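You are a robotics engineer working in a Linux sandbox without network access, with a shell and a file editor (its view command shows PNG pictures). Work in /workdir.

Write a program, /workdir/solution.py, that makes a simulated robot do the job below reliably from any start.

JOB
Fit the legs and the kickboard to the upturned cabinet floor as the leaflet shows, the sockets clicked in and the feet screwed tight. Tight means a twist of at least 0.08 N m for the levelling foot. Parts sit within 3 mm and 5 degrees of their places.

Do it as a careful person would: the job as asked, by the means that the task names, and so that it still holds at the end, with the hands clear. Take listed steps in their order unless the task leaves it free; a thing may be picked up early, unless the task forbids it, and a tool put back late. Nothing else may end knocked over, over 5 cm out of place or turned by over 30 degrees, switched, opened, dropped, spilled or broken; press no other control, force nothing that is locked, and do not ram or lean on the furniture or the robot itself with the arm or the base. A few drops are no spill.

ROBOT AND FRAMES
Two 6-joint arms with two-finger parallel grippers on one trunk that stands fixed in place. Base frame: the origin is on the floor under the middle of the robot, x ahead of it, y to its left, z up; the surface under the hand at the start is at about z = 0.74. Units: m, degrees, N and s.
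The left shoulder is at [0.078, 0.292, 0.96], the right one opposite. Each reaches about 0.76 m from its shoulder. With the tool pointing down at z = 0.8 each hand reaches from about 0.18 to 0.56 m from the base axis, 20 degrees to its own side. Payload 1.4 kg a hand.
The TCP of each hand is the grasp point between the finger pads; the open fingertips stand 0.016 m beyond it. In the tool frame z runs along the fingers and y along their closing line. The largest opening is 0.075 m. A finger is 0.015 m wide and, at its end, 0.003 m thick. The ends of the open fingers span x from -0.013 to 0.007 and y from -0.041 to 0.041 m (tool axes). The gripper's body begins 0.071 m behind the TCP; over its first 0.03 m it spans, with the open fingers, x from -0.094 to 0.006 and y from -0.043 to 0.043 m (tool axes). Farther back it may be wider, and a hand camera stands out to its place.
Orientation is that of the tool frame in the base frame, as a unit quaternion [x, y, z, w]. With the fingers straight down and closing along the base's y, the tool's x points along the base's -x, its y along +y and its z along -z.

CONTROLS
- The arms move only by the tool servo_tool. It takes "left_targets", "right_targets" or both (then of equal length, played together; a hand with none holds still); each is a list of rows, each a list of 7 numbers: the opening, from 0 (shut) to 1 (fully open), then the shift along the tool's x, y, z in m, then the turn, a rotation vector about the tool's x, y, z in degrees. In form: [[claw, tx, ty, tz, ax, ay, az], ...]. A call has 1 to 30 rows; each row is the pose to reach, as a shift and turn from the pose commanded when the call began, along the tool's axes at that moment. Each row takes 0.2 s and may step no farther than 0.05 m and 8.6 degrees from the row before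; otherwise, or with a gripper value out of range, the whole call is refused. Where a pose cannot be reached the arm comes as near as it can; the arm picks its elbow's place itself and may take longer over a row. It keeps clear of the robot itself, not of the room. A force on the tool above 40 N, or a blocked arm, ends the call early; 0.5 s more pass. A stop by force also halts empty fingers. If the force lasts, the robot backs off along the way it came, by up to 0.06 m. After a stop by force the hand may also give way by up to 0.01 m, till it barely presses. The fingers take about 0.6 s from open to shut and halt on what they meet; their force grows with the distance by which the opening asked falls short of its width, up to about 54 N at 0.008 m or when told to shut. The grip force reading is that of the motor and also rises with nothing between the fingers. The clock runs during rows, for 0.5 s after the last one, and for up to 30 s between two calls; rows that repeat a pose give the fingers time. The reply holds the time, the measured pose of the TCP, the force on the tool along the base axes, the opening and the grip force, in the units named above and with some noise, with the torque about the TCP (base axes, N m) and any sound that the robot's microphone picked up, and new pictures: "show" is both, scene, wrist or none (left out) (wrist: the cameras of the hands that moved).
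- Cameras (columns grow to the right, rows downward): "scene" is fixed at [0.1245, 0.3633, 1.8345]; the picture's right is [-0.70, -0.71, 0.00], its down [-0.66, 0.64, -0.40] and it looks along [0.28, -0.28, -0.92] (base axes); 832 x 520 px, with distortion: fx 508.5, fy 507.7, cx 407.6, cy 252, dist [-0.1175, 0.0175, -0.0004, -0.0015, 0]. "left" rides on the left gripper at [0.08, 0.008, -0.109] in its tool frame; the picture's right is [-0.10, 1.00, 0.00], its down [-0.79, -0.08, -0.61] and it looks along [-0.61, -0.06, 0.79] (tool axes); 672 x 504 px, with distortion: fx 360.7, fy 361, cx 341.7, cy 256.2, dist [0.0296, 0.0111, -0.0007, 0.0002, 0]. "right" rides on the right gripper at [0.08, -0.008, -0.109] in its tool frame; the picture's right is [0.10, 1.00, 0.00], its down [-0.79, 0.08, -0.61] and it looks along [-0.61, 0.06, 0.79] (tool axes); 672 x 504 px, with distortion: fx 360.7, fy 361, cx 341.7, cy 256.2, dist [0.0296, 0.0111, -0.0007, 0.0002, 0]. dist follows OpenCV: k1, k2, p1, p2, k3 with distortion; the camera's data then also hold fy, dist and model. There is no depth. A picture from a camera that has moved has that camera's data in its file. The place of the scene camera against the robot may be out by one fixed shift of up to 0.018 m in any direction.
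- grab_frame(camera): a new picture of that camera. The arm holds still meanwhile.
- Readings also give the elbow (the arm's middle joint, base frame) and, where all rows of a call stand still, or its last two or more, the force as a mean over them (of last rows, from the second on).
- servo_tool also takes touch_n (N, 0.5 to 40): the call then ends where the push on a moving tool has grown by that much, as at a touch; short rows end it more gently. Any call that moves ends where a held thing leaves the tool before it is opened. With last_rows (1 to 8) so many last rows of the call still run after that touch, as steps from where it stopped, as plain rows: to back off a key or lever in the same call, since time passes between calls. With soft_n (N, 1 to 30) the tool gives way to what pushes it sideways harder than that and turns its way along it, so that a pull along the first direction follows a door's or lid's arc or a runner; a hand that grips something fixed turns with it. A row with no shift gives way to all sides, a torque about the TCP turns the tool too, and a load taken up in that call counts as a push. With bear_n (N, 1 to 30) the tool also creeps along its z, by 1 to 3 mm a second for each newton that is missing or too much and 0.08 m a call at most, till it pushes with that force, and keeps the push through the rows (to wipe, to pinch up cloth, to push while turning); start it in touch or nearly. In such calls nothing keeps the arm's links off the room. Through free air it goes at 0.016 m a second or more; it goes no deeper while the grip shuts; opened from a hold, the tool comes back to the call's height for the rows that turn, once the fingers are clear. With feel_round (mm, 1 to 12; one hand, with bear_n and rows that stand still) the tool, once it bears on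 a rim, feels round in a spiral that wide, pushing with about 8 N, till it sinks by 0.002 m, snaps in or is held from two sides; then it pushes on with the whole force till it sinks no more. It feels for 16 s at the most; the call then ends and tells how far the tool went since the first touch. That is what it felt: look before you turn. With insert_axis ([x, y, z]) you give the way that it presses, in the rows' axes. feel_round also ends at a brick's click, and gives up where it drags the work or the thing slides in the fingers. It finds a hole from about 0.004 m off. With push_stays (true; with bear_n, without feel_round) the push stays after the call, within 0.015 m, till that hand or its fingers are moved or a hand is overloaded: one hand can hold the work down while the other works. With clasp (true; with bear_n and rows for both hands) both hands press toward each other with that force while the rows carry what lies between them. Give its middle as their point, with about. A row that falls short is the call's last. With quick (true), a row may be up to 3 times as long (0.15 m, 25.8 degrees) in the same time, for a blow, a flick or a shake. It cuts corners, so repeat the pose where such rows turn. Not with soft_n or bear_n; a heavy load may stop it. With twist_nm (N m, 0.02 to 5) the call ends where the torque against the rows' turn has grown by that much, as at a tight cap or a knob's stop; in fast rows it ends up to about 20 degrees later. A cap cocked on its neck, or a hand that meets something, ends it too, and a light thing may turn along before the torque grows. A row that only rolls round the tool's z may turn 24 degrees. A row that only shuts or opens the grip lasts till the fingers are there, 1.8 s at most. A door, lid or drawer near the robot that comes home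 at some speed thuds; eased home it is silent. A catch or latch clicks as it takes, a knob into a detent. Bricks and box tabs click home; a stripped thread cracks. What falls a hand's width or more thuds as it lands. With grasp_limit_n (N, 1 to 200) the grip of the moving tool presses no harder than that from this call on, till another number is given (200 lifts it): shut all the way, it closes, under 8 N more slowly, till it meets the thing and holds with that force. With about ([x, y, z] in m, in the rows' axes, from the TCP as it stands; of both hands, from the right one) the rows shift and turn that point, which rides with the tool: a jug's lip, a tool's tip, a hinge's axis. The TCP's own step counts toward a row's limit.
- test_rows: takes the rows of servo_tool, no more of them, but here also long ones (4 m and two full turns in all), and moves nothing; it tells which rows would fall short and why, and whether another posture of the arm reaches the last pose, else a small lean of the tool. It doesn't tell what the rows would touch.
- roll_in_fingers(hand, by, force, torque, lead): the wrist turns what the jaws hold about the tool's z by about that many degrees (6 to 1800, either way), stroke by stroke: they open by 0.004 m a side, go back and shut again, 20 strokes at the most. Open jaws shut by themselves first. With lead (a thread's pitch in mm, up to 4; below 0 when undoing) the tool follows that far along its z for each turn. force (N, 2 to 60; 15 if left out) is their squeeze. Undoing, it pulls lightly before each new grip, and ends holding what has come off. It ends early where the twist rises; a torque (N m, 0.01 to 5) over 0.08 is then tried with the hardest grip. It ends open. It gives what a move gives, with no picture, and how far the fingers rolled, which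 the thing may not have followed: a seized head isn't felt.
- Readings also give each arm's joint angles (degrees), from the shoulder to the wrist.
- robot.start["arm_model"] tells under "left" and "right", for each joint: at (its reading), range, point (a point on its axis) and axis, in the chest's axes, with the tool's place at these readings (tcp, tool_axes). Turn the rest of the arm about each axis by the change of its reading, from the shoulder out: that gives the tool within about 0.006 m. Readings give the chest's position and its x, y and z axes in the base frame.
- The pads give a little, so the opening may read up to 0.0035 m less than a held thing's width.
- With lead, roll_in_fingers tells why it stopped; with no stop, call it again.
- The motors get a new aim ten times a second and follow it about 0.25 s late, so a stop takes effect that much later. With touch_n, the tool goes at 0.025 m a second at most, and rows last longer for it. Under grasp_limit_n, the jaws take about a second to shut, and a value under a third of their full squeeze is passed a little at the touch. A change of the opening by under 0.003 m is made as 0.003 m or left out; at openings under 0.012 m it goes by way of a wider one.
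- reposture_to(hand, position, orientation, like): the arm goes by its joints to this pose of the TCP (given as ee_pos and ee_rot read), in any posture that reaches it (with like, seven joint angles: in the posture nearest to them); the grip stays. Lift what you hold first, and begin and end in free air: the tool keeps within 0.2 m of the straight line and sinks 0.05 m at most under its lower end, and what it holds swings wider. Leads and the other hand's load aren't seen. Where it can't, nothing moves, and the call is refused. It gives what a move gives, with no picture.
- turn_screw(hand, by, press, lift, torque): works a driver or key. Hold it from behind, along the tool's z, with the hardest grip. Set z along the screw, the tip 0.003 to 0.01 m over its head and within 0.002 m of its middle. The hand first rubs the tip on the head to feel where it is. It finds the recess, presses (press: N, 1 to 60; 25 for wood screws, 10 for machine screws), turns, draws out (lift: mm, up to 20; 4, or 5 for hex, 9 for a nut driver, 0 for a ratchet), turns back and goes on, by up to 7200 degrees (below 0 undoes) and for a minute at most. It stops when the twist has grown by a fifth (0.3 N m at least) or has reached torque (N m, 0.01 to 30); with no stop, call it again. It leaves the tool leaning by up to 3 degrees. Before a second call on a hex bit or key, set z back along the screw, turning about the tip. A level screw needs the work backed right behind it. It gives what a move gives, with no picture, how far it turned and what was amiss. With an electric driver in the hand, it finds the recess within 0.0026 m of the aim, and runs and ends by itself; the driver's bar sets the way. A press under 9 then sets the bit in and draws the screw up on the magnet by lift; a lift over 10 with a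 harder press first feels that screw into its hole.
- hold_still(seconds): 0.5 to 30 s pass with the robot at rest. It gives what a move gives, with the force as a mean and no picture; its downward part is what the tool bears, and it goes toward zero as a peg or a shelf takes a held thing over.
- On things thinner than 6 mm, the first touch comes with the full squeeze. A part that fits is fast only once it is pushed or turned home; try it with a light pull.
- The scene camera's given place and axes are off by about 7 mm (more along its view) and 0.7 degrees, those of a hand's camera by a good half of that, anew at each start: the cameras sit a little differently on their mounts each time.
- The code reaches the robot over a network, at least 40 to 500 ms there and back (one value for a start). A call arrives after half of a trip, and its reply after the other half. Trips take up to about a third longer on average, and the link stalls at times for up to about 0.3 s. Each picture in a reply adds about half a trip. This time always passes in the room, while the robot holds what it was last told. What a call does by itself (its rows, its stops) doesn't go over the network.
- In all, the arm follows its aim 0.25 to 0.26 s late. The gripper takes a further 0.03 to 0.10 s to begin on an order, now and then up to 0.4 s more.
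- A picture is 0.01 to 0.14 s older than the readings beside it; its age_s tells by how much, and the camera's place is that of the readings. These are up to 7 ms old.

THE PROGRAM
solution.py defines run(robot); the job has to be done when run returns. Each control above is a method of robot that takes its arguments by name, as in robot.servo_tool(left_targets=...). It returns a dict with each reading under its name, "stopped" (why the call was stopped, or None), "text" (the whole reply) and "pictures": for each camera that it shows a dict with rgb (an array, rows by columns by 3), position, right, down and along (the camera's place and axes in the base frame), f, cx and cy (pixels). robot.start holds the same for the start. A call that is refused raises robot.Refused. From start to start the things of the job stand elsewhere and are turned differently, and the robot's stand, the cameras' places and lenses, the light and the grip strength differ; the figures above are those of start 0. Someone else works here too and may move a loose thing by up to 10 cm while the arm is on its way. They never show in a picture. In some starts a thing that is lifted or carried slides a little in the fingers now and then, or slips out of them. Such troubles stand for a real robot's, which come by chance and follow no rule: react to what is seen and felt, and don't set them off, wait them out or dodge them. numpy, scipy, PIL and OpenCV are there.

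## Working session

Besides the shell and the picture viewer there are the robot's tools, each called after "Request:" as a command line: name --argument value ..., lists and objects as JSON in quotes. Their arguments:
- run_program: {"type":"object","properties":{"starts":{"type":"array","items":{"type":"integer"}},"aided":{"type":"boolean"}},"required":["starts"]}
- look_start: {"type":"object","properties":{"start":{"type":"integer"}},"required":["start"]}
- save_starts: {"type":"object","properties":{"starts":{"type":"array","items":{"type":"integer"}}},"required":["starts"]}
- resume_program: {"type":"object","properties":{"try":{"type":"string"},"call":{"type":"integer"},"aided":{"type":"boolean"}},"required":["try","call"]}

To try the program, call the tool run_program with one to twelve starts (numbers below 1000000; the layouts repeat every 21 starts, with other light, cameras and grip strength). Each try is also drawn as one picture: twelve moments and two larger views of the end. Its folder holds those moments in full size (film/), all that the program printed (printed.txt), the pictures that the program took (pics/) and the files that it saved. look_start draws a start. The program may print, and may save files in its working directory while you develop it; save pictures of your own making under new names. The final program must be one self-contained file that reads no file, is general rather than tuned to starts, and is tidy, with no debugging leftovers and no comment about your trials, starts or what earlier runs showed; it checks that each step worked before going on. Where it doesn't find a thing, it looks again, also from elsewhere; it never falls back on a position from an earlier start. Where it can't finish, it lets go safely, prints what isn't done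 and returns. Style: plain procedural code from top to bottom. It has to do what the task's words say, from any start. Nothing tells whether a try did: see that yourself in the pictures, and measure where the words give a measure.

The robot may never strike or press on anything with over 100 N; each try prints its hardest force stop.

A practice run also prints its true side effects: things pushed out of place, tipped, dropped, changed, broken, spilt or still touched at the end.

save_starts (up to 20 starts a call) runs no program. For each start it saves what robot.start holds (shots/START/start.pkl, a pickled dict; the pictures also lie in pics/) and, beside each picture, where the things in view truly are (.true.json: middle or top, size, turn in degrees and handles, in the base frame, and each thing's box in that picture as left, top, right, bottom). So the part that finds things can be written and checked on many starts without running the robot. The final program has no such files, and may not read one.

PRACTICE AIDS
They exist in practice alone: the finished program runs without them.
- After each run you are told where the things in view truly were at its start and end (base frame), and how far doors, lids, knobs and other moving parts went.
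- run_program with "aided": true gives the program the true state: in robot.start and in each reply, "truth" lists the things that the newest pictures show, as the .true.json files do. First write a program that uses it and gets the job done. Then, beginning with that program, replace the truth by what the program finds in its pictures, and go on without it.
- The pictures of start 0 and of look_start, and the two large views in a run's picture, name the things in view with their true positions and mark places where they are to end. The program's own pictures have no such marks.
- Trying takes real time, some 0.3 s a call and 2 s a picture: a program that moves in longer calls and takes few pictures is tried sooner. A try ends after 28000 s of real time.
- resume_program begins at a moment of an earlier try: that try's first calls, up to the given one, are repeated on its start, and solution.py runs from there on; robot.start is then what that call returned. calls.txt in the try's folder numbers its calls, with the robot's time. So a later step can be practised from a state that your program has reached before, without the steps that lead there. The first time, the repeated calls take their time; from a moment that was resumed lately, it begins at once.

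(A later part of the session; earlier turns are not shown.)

Request:
run_program --starts '[131,132,134,135,136,138,141,142,143,144]'

```text
start 131: the program ran to its end; ended at 6164 s after 2129 calls; force stops 0; side effects: none; picture: runs/054_start131/film.png
truly, at the start (base frame, m): cabinet floor middle [0.38, 0.08, 0.748], turned -90.0 degrees; cabinet leg middle [0.227, 0.299, 0.787], turned 87.0 degrees; cabinet leg middle [0.457, 0.307, 0.787], turned -163.0 degrees; cabinet leg middle [0.505, 0.542, 0.787], turned 63.0 degrees; cabinet leg middle [0.702, 0.244, 0.787], turned 108.0 degrees; plinth clip middle [0.278, -0.213, 0.748], turned -9.0 degrees; plinth clip middle [0.344, -0.297, 0.748], turned -79.0 degrees; green kickboard middle [0.559, 0.08, 0.803], turned -90.0 degrees; leg socket middle [0.374, 0.362, 0.759], turned -30.0 degrees; levelling foot middle [0.411, -0.129, 0.772], turned 126.0 degrees; leg socket middle [0.283, 0.411, 0.759], turned -81.0 degrees; levelling foot middle [0.603, -0.189, 0.764], turned -86.0 degrees; leg socket middle [0.368, 0.491, 0.759], turned -73.0 degrees; levelling foot middle [0.451, -0.342, 0.772], turned 23.0 degrees; leg socket middle [0.496, 0.415, 0.759], turned 15.0 degrees; levelling foot middle [0.646, 0.044, 0.772], turned -24.0 degrees
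truly, at the end (base frame, m): cabinet floor middle [0.381, 0.08, 0.748], turned -90.0 degrees; cabinet leg middle [0.433, 0.195, 0.808], turned 180.0 degrees; cabinet leg middle [0.306, 0.195, 0.808], turned -2.0 degrees; plinth clip middle [0.443, 0.194, 0.792], turned -90.0 degrees; green kickboard middle [0.561, 0.081, 0.803], turned -90.0 degrees; levelling foot middle [0.432, -0.035, 0.858], turned 87.0 degrees; leg socket middle [0.306, 0.195, 0.765], turned 180.0 degrees; levelling foot middle [0.306, 0.195, 0.858], turned -152.0 degrees; levelling foot middle [0.305, -0.036, 0.859], turned 147.0 degrees; leg socket middle [0.433, 0.195, 0.765], turned 0.0 degrees
Trouble: the leg isn't in the fingers as it was.
Trouble: the leg isn't in the fingers as it was.
Trouble: the leg isn't in the fingers as it was.
Trouble: a foot isn't where it was.
Trouble: a foot isn't where it was.
Trouble: a foot isn't to be found.
Trouble: a foot isn't to be found.
Trouble: a foot isn't to be found.
Trouble: a foot isn't to be found.
Trouble: a foot isn't to be found.
Trouble: a foot isn't to be found.
Trouble: a foot isn't to be found.
Trouble: a foot isn't to be found.
Not done: 1 x foot not fitted, 1 x board not fitted.

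start 132: the program ran to its end; ended at 1958 s after 835 calls; force stops 0; side effects: none; picture: runs/054_start132/film.png
truly, at the start (base frame, m): cabinet floor middle [0.425, 0.086, 0.748], turned -82.0 degrees; cabinet leg middle [0.804, 0.383, 0.787], turned -41.0 degrees; cabinet leg middle [0.453, 0.37, 0.787], turned 90.0 degrees; cabinet leg middle [0.668, 0.366, 0.787], turned -158.0 degrees; cabinet leg middle [0.451, 0.517, 0.787], turned 54.0 degrees; plinth clip middle [0.641, -0.255, 0.748], turned 131.0 degrees; plinth clip middle [0.483, -0.348, 0.748], turned -19.0 degrees; green kickboard middle [0.609, 0.13, 0.803], turned -90.0 degrees; leg socket middle [0.366, 0.323, 0.759], turned 166.0 degrees; levelling foot middle [0.423, -0.098, 0.772], turned 17.0 degrees; leg socket middle [0.375, 0.432, 0.759], turned 143.0 degrees; levelling foot middle [0.378, -0.215, 0.772], turned -106.0 degrees; leg socket middle [0.523, 0.355, 0.759], turned 167.0 degrees; levelling foot middle [0.642, -0.091, 0.772], turned -119.0 degrees; leg socket middle [0.544, 0.558, 0.759], turned 175.0 degrees; levelling foot middle [0.39, -0.3, 0.772], turned -84.0 degrees
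truly, at the end (base frame, m): cabinet floor middle [0.425, 0.086, 0.748], turned -82.0 degrees; cabinet leg middle [0.334, 0.189, 0.809], turned 5.0 degrees; cabinet leg middle [0.367, -0.039, 0.809], turned 5.0 degrees; cabinet leg middle [0.492, -0.02, 0.808], turned 98.0 degrees; cabinet leg middle [0.46, 0.207, 0.809], turned 7.0 degrees; plinth clip middle [0.469, 0.209, 0.792], turned -82.0 degrees; plinth clip middle [0.501, -0.019, 0.792], turned -82.0 degrees; green kickboard middle [0.516, 0.1, 0.814], turned -82.0 degrees; leg socket middle [0.334, 0.189, 0.765], turned 98.0 degrees; levelling foot middle [0.46, 0.207, 0.858], turned 67.0 degrees; leg socket middle [0.46, 0.207, 0.765], turned 98.0 degrees; levelling foot middle [0.367, -0.039, 0.858], turned -85.0 degrees; leg socket middle [0.367, -0.038, 0.765], turned 98.0 degrees; levelling foot middle [0.334, 0.189, 0.858], turned -147.0 degrees; leg socket middle [0.492, -0.021, 0.765], turned 98.0 degrees; levelling foot middle [0.492, -0.02, 0.858], turned 7.0 degrees
All parts are fitted.

start 134: the program ran to its end; ended at 2044 s after 771 calls; force stops 0; side effects: none; picture: runs/054_start134/film.png
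truly, at the start (base frame, m): cabinet floor middle [0.345, 0.077, 0.748], turned -88.0 degrees; cabinet leg middle [0.484, 0.297, 0.787], turned 169.0 degrees; cabinet leg middle [0.347, 0.344, 0.787], turned 43.0 degrees; cabinet leg middle [0.664, 0.364, 0.787], turned 77.0 degrees; cabinet leg middle [0.348, 0.543, 0.787], turned -16.0 degrees; plinth clip middle [0.258, -0.197, 0.748], turned -16.0 degrees; plinth clip middle [0.574, -0.173, 0.748], turned -150.0 degrees; green kickboard middle [0.509, 0.08, 0.803], turned -90.0 degrees; leg socket middle [0.268, 0.316, 0.759], turned 5.0 degrees; levelling foot middle [0.43, -0.115, 0.766], turned 44.0 degrees; leg socket middle [0.266, 0.472, 0.759], turned -176.0 degrees; levelling foot middle [0.341, -0.37, 0.772], turned 104.0 degrees; leg socket middle [0.637, 0.21, 0.759], turned 56.0 degrees; levelling foot middle [0.405, -0.27, 0.784], turned -90.0 degrees; leg socket middle [0.479, 0.384, 0.759], turned 176.0 degrees; levelling foot middle [0.454, -0.362, 0.772], turned 4.0 degrees
truly, at the end (base frame, m): cabinet floor middle [0.345, 0.078, 0.748], turned -88.0 degrees; cabinet leg middle [0.4, -0.036, 0.809], turned -178.0 degrees; cabinet leg middle [0.393, 0.195, 0.808], turned 2.0 degrees; cabinet leg middle [0.274, -0.04, 0.809], turned 89.0 degrees; cabinet leg middle [0.267, 0.19, 0.809], turned -91.0 degrees; plinth clip middle [0.403, 0.195, 0.792], turned -88.0 degrees; plinth clip middle [0.41, -0.035, 0.792], turned -88.0 degrees; green kickboard middle [0.438, 0.081, 0.814], turned -88.0 degrees; leg socket middle [0.267, 0.19, 0.765], turned -88.0 degrees; levelling foot middle [0.393, 0.195, 0.858], turned -147.0 degrees; leg socket middle [0.274, -0.04, 0.765], turned 2.0 degrees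; levelling foot middle [0.267, 0.19, 0.858], turned 119.0 degrees; leg socket middle [0.394, 0.194, 0.765], turned 2.0 degrees; levelling foot middle [0.4, -0.036, 0.858], turned -59.0 degrees; leg socket middle [0.401, -0.036, 0.765], turned 92.0 degrees; levelling foot middle [0.274, -0.04, 0.858], turned 56.0 degrees
Trouble: a foot isn't where it was.
All parts are fitted.

start 135: the program ran to its end; ended at 1787 s after 775 calls; force stops 0; side effects: none; picture: runs/054_start135/film.png
truly, at the start (base frame, m): cabinet floor middle [0.38, 0.18, 0.748], turned -90.0 degrees; cabinet leg middle [0.262, 0.506, 0.787], turned 99.0 degrees; cabinet leg middle [0.654, 0.543, 0.787], turned -69.0 degrees; cabinet leg middle [0.468, 0.422, 0.787], turned -51.0 degrees; cabinet leg middle [0.583, 0.574, 0.787], turned -54.0 degrees; plinth clip middle [0.279, -0.07, 0.748], turned 36.0 degrees; plinth clip middle [0.278, -0.264, 0.748], turned -179.0 degrees; green kickboard middle [0.559, 0.18, 0.803], turned -90.0 degrees; leg socket middle [0.401, 0.563, 0.759], turned 143.0 degrees; levelling foot middle [0.246, 0.06, 0.772], turned -152.0 degrees; leg socket middle [0.574, 0.463, 0.759], turned -56.0 degrees; levelling foot middle [0.496, -0.009, 0.772], turned 61.0 degrees; leg socket middle [0.33, 0.414, 0.759], turned -112.0 degrees; levelling foot middle [0.618, -0.18, 0.772], turned -31.0 degrees; leg socket middle [0.671, 0.362, 0.759], turned -52.0 degrees; levelling foot middle [0.445, -0.271, 0.772], turned 173.0 degrees
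truly, at the end (base frame, m): cabinet floor middle [0.38, 0.179, 0.748], turned -90.0 degrees; cabinet leg middle [0.432, 0.294, 0.809], turned 90.0 degrees; cabinet leg middle [0.431, 0.064, 0.808], turned 178.0 degrees; cabinet leg middle [0.305, 0.295, 0.809], turned -93.0 degrees; cabinet leg middle [0.305, 0.064, 0.809], turned -93.0 degrees; plinth clip middle [0.441, 0.064, 0.792], turned -90.0 degrees; plinth clip middle [0.442, 0.294, 0.792], turned -90.0 degrees; green kickboard middle [0.473, 0.179, 0.814], turned -90.0 degrees; leg socket middle [0.432, 0.294, 0.765], turned 90.0 degrees; levelling foot middle [0.306, 0.295, 0.858], turned 147.0 degrees; leg socket middle [0.305, 0.295, 0.765], turned 0.0 degrees; levelling foot middle [0.432, 0.294, 0.858], turned 29.0 degrees; leg socket middle [0.432, 0.064, 0.765], turned 180.0 degrees; levelling foot middle [0.431, 0.064, 0.858], turned 29.0 degrees; leg socket middle [0.305, 0.064, 0.765], turned 90.0 degrees; levelling foot middle [0.305, 0.064, 0.858], turned -153.0 degrees
All parts are fitted.

start 136: the program ran to its end; ended at 2042 s after 885 calls; force stops 0; side effects: none; picture: runs/054_start136/film.png
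truly, at the start (base frame, m): cabinet floor middle [0.385, 0.131, 0.748], turned -94.0 degrees; cabinet leg middle [0.525, 0.431, 0.787], turned 41.0 degrees; cabinet leg middle [0.302, 0.55, 0.787], turned 81.0 degrees; cabinet leg middle [0.638, 0.191, 0.787], turned -149.0 degrees; cabinet leg middle [0.641, 0.4, 0.787], turned -72.0 degrees; plinth clip middle [0.317, -0.194, 0.748], turned 7.0 degrees; plinth clip middle [0.511, -0.299, 0.748], turned 74.0 degrees; green kickboard middle [0.559, 0.13, 0.803], turned -90.0 degrees; leg socket middle [0.295, 0.404, 0.759], turned 83.0 degrees; levelling foot middle [0.375, -0.312, 0.772], turned -27.0 degrees; leg socket middle [0.417, 0.545, 0.759], turned 122.0 degrees; levelling foot middle [0.616, -0.21, 0.772], turned -90.0 degrees; leg socket middle [0.428, 0.394, 0.759], turned -172.0 degrees; levelling foot middle [0.242, -0.138, 0.772], turned -71.0 degrees; leg socket middle [0.634, 0.539, 0.759], turned 168.0 degrees; levelling foot middle [0.404, -0.06, 0.772], turned -1.0 degrees
truly, at the end (base frame, m): cabinet floor middle [0.385, 0.131, 0.748], turned -94.0 degrees; cabinet leg middle [0.427, 0.012, 0.808], turned -4.0 degrees; cabinet leg middle [0.301, 0.022, 0.809], turned -7.0 degrees; cabinet leg middle [0.445, 0.241, 0.808], turned -94.0 degrees; cabinet leg middle [0.319, 0.251, 0.809], turned 173.0 degrees; plinth clip middle [0.437, 0.011, 0.792], turned -94.0 degrees; plinth clip middle [0.454, 0.24, 0.792], turned -94.0 degrees; green kickboard middle [0.477, 0.124, 0.814], turned -94.0 degrees; leg socket middle [0.319, 0.251, 0.765], turned -4.0 degrees; levelling foot middle [0.301, 0.022, 0.858], turned 22.0 degrees; leg socket middle [0.301, 0.022, 0.765], turned -4.0 degrees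; levelling foot middle [0.427, 0.012, 0.858], turned -64.0 degrees; leg socket middle [0.445, 0.241, 0.765], turned 176.0 degrees; levelling foot middle [0.319, 0.251, 0.858], turned -67.0 degrees; leg socket middle [0.428, 0.012, 0.765], turned 176.0 degrees; levelling foot middle [0.445, 0.241, 0.858], turned 56.0 degrees
Trouble: the board isn't where it should be.
All parts are fitted.

start 138: the program ran to its end; ended at 1835 s after 825 calls; force stops 0; side effects: none; picture: runs/054_start138/film.png
truly, at the start (base frame, m): cabinet floor middle [0.377, 0.032, 0.748], turned -91.0 degrees; cabinet leg middle [0.675, 0.424, 0.787], turned -146.0 degrees; cabinet leg middle [0.533, 0.434, 0.787], turned 42.0 degrees; cabinet leg middle [0.678, 0.089, 0.787], turned 88.0 degrees; cabinet leg middle [0.63, 0.321, 0.787], turned -114.0 degrees; plinth clip middle [0.342, -0.19, 0.748], turned -173.0 degrees; plinth clip middle [0.315, -0.308, 0.748], turned 65.0 degrees; green kickboard middle [0.559, 0.03, 0.803], turned -90.0 degrees; leg socket middle [0.355, 0.29, 0.759], turned 36.0 degrees; levelling foot middle [0.593, -0.263, 0.772], turned 76.0 degrees; leg socket middle [0.281, 0.501, 0.759], turned 40.0 degrees; levelling foot middle [0.25, -0.19, 0.772], turned 86.0 degrees; leg socket middle [0.478, 0.306, 0.759], turned -152.0 degrees; levelling foot middle [0.635, -0.124, 0.772], turned -67.0 degrees; leg socket middle [0.444, 0.471, 0.759], turned -134.0 degrees; levelling foot middle [0.411, -0.397, 0.772], turned -2.0 degrees
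truly, at the end (base frame, m): cabinet floor middle [0.377, 0.032, 0.748], turned -91.0 degrees; cabinet leg middle [0.426, -0.083, 0.808], turned 89.0 degrees; cabinet leg middle [0.431, 0.146, 0.809], turned -1.0 degrees; cabinet leg middle [0.304, 0.149, 0.809], turned 176.0 degrees; cabinet leg middle [0.3, -0.082, 0.809], turned 87.0 degrees; plinth clip middle [0.44, 0.146, 0.792], turned -91.0 degrees; plinth clip middle [0.436, -0.083, 0.792], turned -91.0 degrees; green kickboard middle [0.47, 0.031, 0.814], turned -91.0 degrees; leg socket middle [0.304, 0.149, 0.765], turned -1.0 degrees; levelling foot middle [0.3, -0.083, 0.859], turned 117.0 degrees; leg socket middle [0.3, -0.081, 0.766], turned -91.0 degrees; levelling foot middle [0.431, 0.146, 0.858], turned 60.0 degrees; leg socket middle [0.431, 0.146, 0.765], turned 179.0 degrees; levelling foot middle [0.304, 0.15, 0.858], turned 23.0 degrees; leg socket middle [0.427, -0.084, 0.765], turned 89.0 degrees; levelling foot middle [0.426, -0.083, 0.858], turned -1.0 degrees
All parts are fitted.

start 141: the program ran to its end; ended at 2025 s after 900 calls; force stops 0; side effects: none; picture: runs/054_start141/film.png
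truly, at the start (base frame, m): cabinet floor middle [0.38, -0.02, 0.748], turned -90.0 degrees; cabinet leg middle [0.629, -0.021, 0.787], turned 70.0 degrees; cabinet leg middle [0.592, 0.344, 0.787], turned -159.0 degrees; cabinet leg middle [0.256, 0.42, 0.787], turned -42.0 degrees; cabinet leg middle [0.491, 0.209, 0.787], turned 106.0 degrees; plinth clip middle [0.268, -0.256, 0.748], turned -116.0 degrees; plinth clip middle [0.352, -0.273, 0.748], turned 69.0 degrees; green kickboard middle [0.559, -0.02, 0.803], turned -90.0 degrees; leg socket middle [0.414, 0.445, 0.759], turned 65.0 degrees; levelling foot middle [0.627, -0.398, 0.772], turned -70.0 degrees; leg socket middle [0.398, 0.263, 0.759], turned -90.0 degrees; levelling foot middle [0.6, -0.31, 0.759], turned 74.0 degrees; leg socket middle [0.31, 0.275, 0.759], turned 160.0 degrees; levelling foot middle [0.456, -0.234, 0.772], turned -94.0 degrees; leg socket middle [0.631, 0.197, 0.759], turned 47.0 degrees; levelling foot middle [0.345, -0.465, 0.772], turned -97.0 degrees
truly, at the end (base frame, m): cabinet floor middle [0.381, -0.02, 0.748], turned -90.0 degrees; cabinet leg middle [0.432, -0.134, 0.808], turned 0.0 degrees; cabinet leg middle [0.306, -0.135, 0.809], turned 87.0 degrees; cabinet leg middle [0.432, 0.096, 0.809], turned -90.0 degrees; cabinet leg middle [0.305, 0.095, 0.809], turned 87.0 degrees; plinth clip middle [0.442, -0.134, 0.792], turned -89.0 degrees; plinth clip middle [0.442, 0.096, 0.792], turned -90.0 degrees; green kickboard middle [0.473, -0.018, 0.814], turned -90.0 degrees; leg socket middle [0.305, 0.095, 0.765], turned 0.0 degrees; levelling foot middle [0.305, 0.095, 0.858], turned 58.0 degrees; leg socket middle [0.433, 0.095, 0.765], turned -90.0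 degrees; levelling foot middle [0.432, 0.096, 0.858], turned -178.0 degrees; leg socket middle [0.306, -0.135, 0.765], turned 90.0 degrees; levelling foot middle [0.306, -0.136, 0.858], turned -153.0 degrees; leg socket middle [0.433, -0.135, 0.765], turned 0.0 degrees; levelling foot middle [0.432, -0.134, 0.858], turned -60.0 degrees
Trouble: a foot isn't where it was.
All parts are fitted.

start 142: the program ran to its end; ended at 1979 s after 820 calls; force stops 0; side effects: none; picture: runs/054_start142/film.png
truly, at the start (base frame, m): cabinet floor middle [0.372, 0.029, 0.748], turned -93.0 degrees; cabinet leg middle [0.261, 0.441, 0.787], turned -60.0 degrees; cabinet leg middle [0.388, 0.28, 0.787], turned -168.0 degrees; cabinet leg middle [0.748, 0.339, 0.787], turned 169.0 degrees; cabinet leg middle [0.708, 0.163, 0.787], turned 15.0 degrees; plinth clip middle [0.61, -0.401, 0.748], turned 93.0 degrees; plinth clip middle [0.375, -0.243, 0.748], turned -145.0 degrees; green kickboard middle [0.559, 0.03, 0.803], turned -90.0 degrees; leg socket middle [0.513, 0.265, 0.759], turned 177.0 degrees; levelling foot middle [0.254, -0.199, 0.772], turned -145.0 degrees; leg socket middle [0.485, 0.385, 0.759], turned -17.0 degrees; levelling foot middle [0.597, -0.229, 0.772], turned -141.0 degrees; leg socket middle [0.387, 0.393, 0.759], turned -147.0 degrees; levelling foot middle [0.267, -0.36, 0.772], turned 142.0 degrees; leg socket middle [0.632, 0.411, 0.759], turned -85.0 degrees; levelling foot middle [0.464, -0.422, 0.772], turned -68.0 degrees
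truly, at the end (base frame, m): cabinet floor middle [0.372, 0.029, 0.748], turned -93.0 degrees; cabinet leg middle [0.291, -0.081, 0.808], turned 174.0 degrees; cabinet leg middle [0.429, 0.142, 0.809], turned 177.0 degrees; cabinet leg middle [0.417, -0.088, 0.808], turned 177.0 degrees; cabinet leg middle [0.303, 0.148, 0.808], turned 85.0 degrees; plinth clip middle [0.439, 0.143, 0.792], turned -89.0 degrees; plinth clip middle [0.427, -0.087, 0.792], turned -89.0 degrees; green kickboard middle [0.465, 0.028, 0.813], turned -93.0 degrees; leg socket middle [0.291, -0.081, 0.765], turned 87.0 degrees; levelling foot middle [0.429, 0.142, 0.858], turned 146.0 degrees; leg socket middle [0.303, 0.148, 0.765], turned -93.0 degrees; levelling foot middle [0.303, 0.148, 0.858], turned -95.0 degrees; leg socket middle [0.43, 0.142, 0.765], turned 177.0 degrees; levelling foot middle [0.417, -0.088, 0.858], turned -153.0 degrees; leg socket middle [0.418, -0.088, 0.765], turned -93.0 degrees; levelling foot middle [0.291, -0.081, 0.858], turned -5.0 degrees
All parts are fitted.

start 143: the program ran to its end; ended at 2183 s after 916 calls; force stops 0; side effects: none; picture: runs/054_start143/film.png
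truly, at the start (base frame, m): cabinet floor middle [0.439, -0.021, 0.748], turned -96.0 degrees; cabinet leg middle [0.447, 0.359, 0.787], turned -102.0 degrees; cabinet leg middle [0.452, 0.219, 0.787], turned 2.0 degrees; cabinet leg middle [0.569, 0.35, 0.787], turned 27.0 degrees; cabinet leg middle [0.426, 0.44, 0.787], turned 0.0 degrees; plinth clip middle [0.398, -0.341, 0.748], turned -68.0 degrees; plinth clip middle [0.317, -0.292, 0.748], turned 172.0 degrees; green kickboard middle [0.609, -0.02, 0.803], turned -90.0 degrees; leg socket middle [0.529, 0.266, 0.759], turned 54.0 degrees; levelling foot middle [0.457, -0.259, 0.783], turned -41.0 degrees; leg socket middle [0.811, 0.247, 0.759], turned -73.0 degrees; levelling foot middle [0.665, -0.316, 0.772], turned -29.0 degrees; leg socket middle [0.327, 0.284, 0.759], turned -138.0 degrees; levelling foot middle [0.372, -0.448, 0.772], turned 4.0 degrees; levelling foot middle [0.476, -0.454, 0.772], turned 130.0 degrees
truly, at the end (base frame, m): cabinet floor middle [0.438, -0.021, 0.748], turned -96.0 degrees; cabinet leg middle [0.478, -0.14, 0.808], turned -96.0 degrees; cabinet leg middle [0.501, 0.089, 0.808], turned -6.0 degrees; cabinet leg middle [0.375, 0.1, 0.809], turned -8.0 degrees; cabinet leg middle [0.352, -0.128, 0.809], turned -99.0 degrees; plinth clip middle [0.488, -0.141, 0.792], turned -96.0 degrees; plinth clip middle [0.511, 0.088, 0.792], turned -96.0 degrees; green kickboard middle [0.531, -0.029, 0.813], turned -96.0 degrees; leg socket middle [0.502, 0.088, 0.765], turned 84.0 degrees; levelling foot middle [0.353, -0.128, 0.858], turned -9.0 degrees; leg socket middle [0.479, -0.141, 0.765], turned -96.0 degrees; levelling foot middle [0.501, 0.089, 0.858],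 turned 26.0 degrees; leg socket middle [0.375, 0.101, 0.765], turned 174.0 degrees; levelling foot middle [0.478, -0.14, 0.858], turned 55.0 degrees; leg socket middle [0.352, -0.128, 0.765], turned 84.0 degrees; levelling foot middle [0.375, 0.1, 0.858], turned 141.0 degrees
Trouble: the left arm was stopped: stopped in row 6 (left hand): the held thing left the tool; the commanded pose is now the measured one.
Trouble: the left arm was stopped: stopped in row 6 (left hand): the held thing left the tool; the commanded pose is now the measured one.
All parts are fitted.

start 144: the program ran to its end; ended at 2193 s after 851 calls; force stops 0; side effects: none; picture: runs/054_start144/film.png
truly, at the start (base frame, m): cabinet floor middle [0.397, 0.132, 0.748], turned -92.0 degrees; cabinet leg middle [0.622, 0.19, 0.787], turned -128.0 degrees; cabinet leg middle [0.336, 0.519, 0.787], turned -82.0 degrees; cabinet leg middle [0.664, 0.288, 0.787], turned -92.0 degrees; cabinet leg middle [0.602, 0.543, 0.787], turned 1.0 degrees; plinth clip middle [0.281, -0.124, 0.748], turned 120.0 degrees; plinth clip middle [0.376, -0.161, 0.748], turned -156.0 degrees; green kickboard middle [0.559, 0.13, 0.803], turned -90.0 degrees; leg socket middle [0.65, 0.356, 0.759], turned 86.0 degrees; levelling foot middle [0.455, -0.14, 0.784], turned -90.0 degrees; leg socket middle [0.298, 0.39, 0.759], turned -2.0 degrees; levelling foot middle [0.402, -0.052, 0.772], turned -105.0 degrees; leg socket middle [0.493, 0.399, 0.759], turned -9.0 degrees; levelling foot middle [0.24, -0.219, 0.772], turned -115.0 degrees; leg socket middle [0.389, 0.419, 0.759], turned -51.0 degrees; levelling foot middle [0.588, -0.095, 0.772], turned -26.0 degrees
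truly, at the end (base frame, m): cabinet floor middle [0.398, 0.132, 0.748], turned -91.0 degrees; cabinet leg middle [0.326, 0.249, 0.808], turned 177.0 degrees; cabinet leg middle [0.32, 0.019, 0.809], turned 176.0 degrees; cabinet leg middle [0.447, 0.016, 0.808], turned 179.0 degrees; cabinet leg middle [0.452, 0.246, 0.809], turned -91.0 degrees; plinth clip middle [0.462, 0.246, 0.792], turned -92.0 degrees; plinth clip middle [0.456, 0.016, 0.792], turned -92.0 degrees; green kickboard middle [0.491, 0.13, 0.814], turned -91.0 degrees; leg socket middle [0.447, 0.016, 0.765], turned -1.0 degrees; levelling foot middle [0.447, 0.016, 0.858], turned -62.0 degrees; leg socket middle [0.326, 0.249, 0.765], turned -91.0 degrees; levelling foot middle [0.452, 0.246, 0.858], turned -61.0 degrees; leg socket middle [0.32, 0.019, 0.765], turned -91.0 degrees; levelling foot middle [0.32, 0.019, 0.858], turned -65.0 degrees; leg socket middle [0.453, 0.246, 0.765], turned -91.0 degrees; levelling foot middle [0.326, 0.249, 0.858], turned -35.0 degrees
Trouble: a clip isn't where it was.
All parts are fitted.
```

```bash
cd /workdir; export OMP_NUM_THREADS=1 OPENBLAS_NUM_THREADS=1; cmp solution.py tmp/release_ctx19.py && echo same; ls runs/054_start131 runs/054_start131/film; ls runs/054_start131/pics | wc -l; cat runs/054_start131/printed.txt | head -3; df -h /workdir | tail -1
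```

```text
same
runs/054_start131:
calls.txt
film
film.png
pics
printed.txt
solution.py

runs/054_start131/film:
00_0s.png
01_80s.png
02_258s.png
03_549s.png
04_1038s.png
05_1445s.png
06_2196s.png
07_2999s.png
08_3716s.png
09_4340s.png
10_5356s.png
11_6164s.png
1584
Trouble: the leg isn't in the fingers as it was.
Trouble: the leg isn't in the fingers as it was.
Trouble: the leg isn't in the fingers as it was.
/dev/vda        252G   17G   65G  21% /
```

View /workdir/runs/054_start131/film.png

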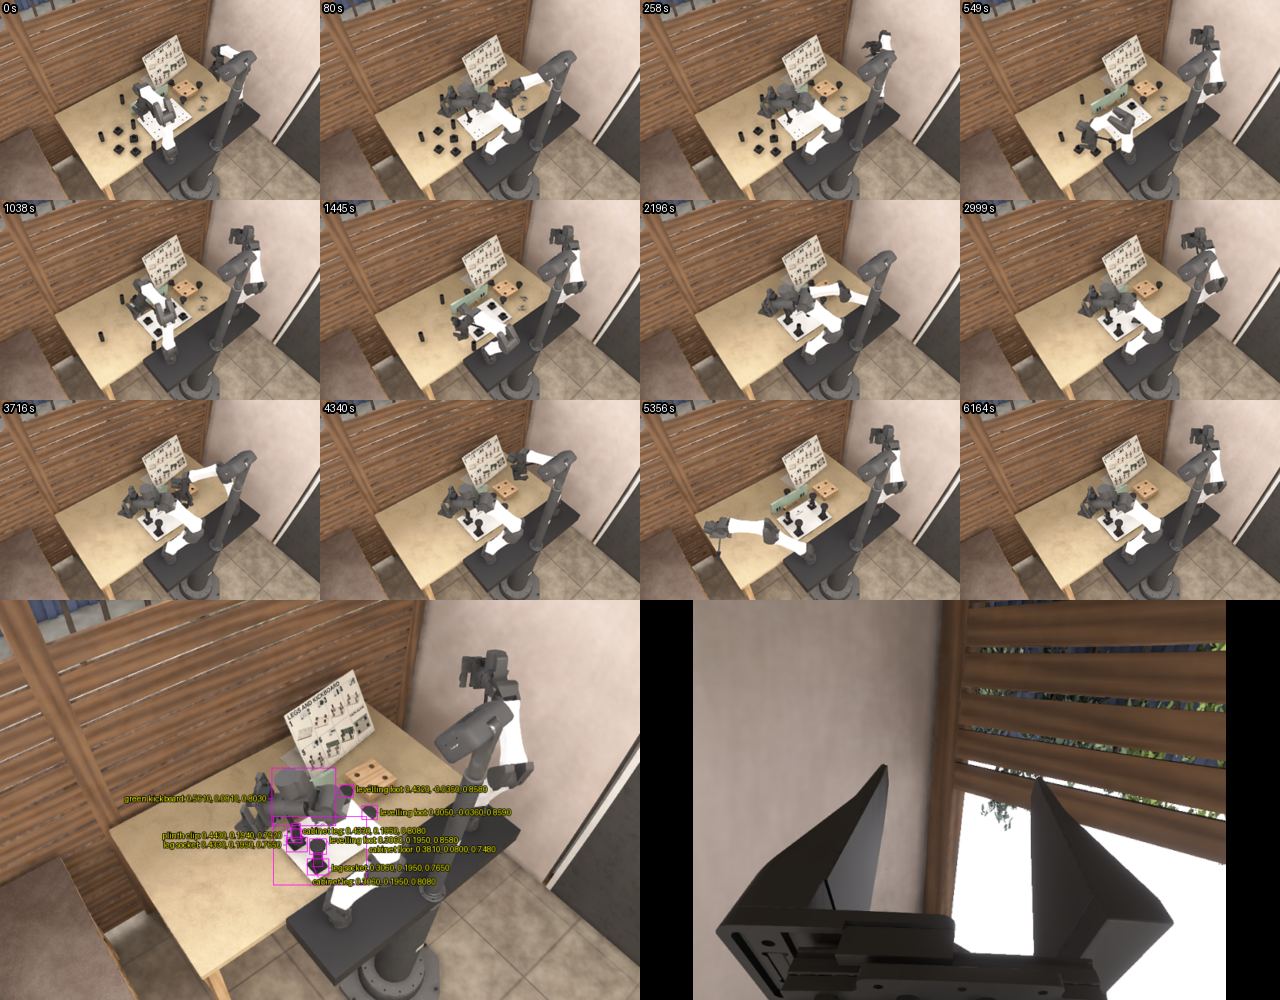

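```bash
cd /workdir && cmp solution.py tmp/release_ctx19.py && echo same && python3 -m py_compile solution.py && wc -l solution.py && grep -nE "open\(|dbg|truth|pickle|np\.load|imread|imwrite" solution.py | head; for d in runs/054_*; do echo "== $d"; cat $d/printed.txt | sort | uniq -c | sort -rn | head -8; done
```

```text
same
2932 solution.py
== runs/054_start131
      8 Trouble: a foot isn't to be found.
      3 Trouble: the leg isn't in the fingers as it was.
      2 Trouble: a foot isn't where it was.
      1 Not done: 1 x foot not fitted, 1 x board not fitted.
== runs/054_start132
      1 All parts are fitted.
== runs/054_start134
      1 Trouble: a foot isn't where it was.
      1 All parts are fitted.
== runs/054_start135
      1 All parts are fitted.
== runs/054_start136
      1 Trouble: the board isn't where it should be.
      1 All parts are fitted.
== runs/054_start138
      1 All parts are fitted.
== runs/054_start141
      1 Trouble: a foot isn't where it was.
      1 All parts are fitted.
== runs/054_start142
      1 All parts are fitted.
== runs/054_start143
      2 Trouble: the left arm was stopped: stopped in row 6 (left hand): the held thing left the tool; the commanded pose is now the measured one.
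      1 All parts are fitted.
== runs/054_start144
      1 Trouble: a clip isn't where it was.
      1 All parts are fitted.
```

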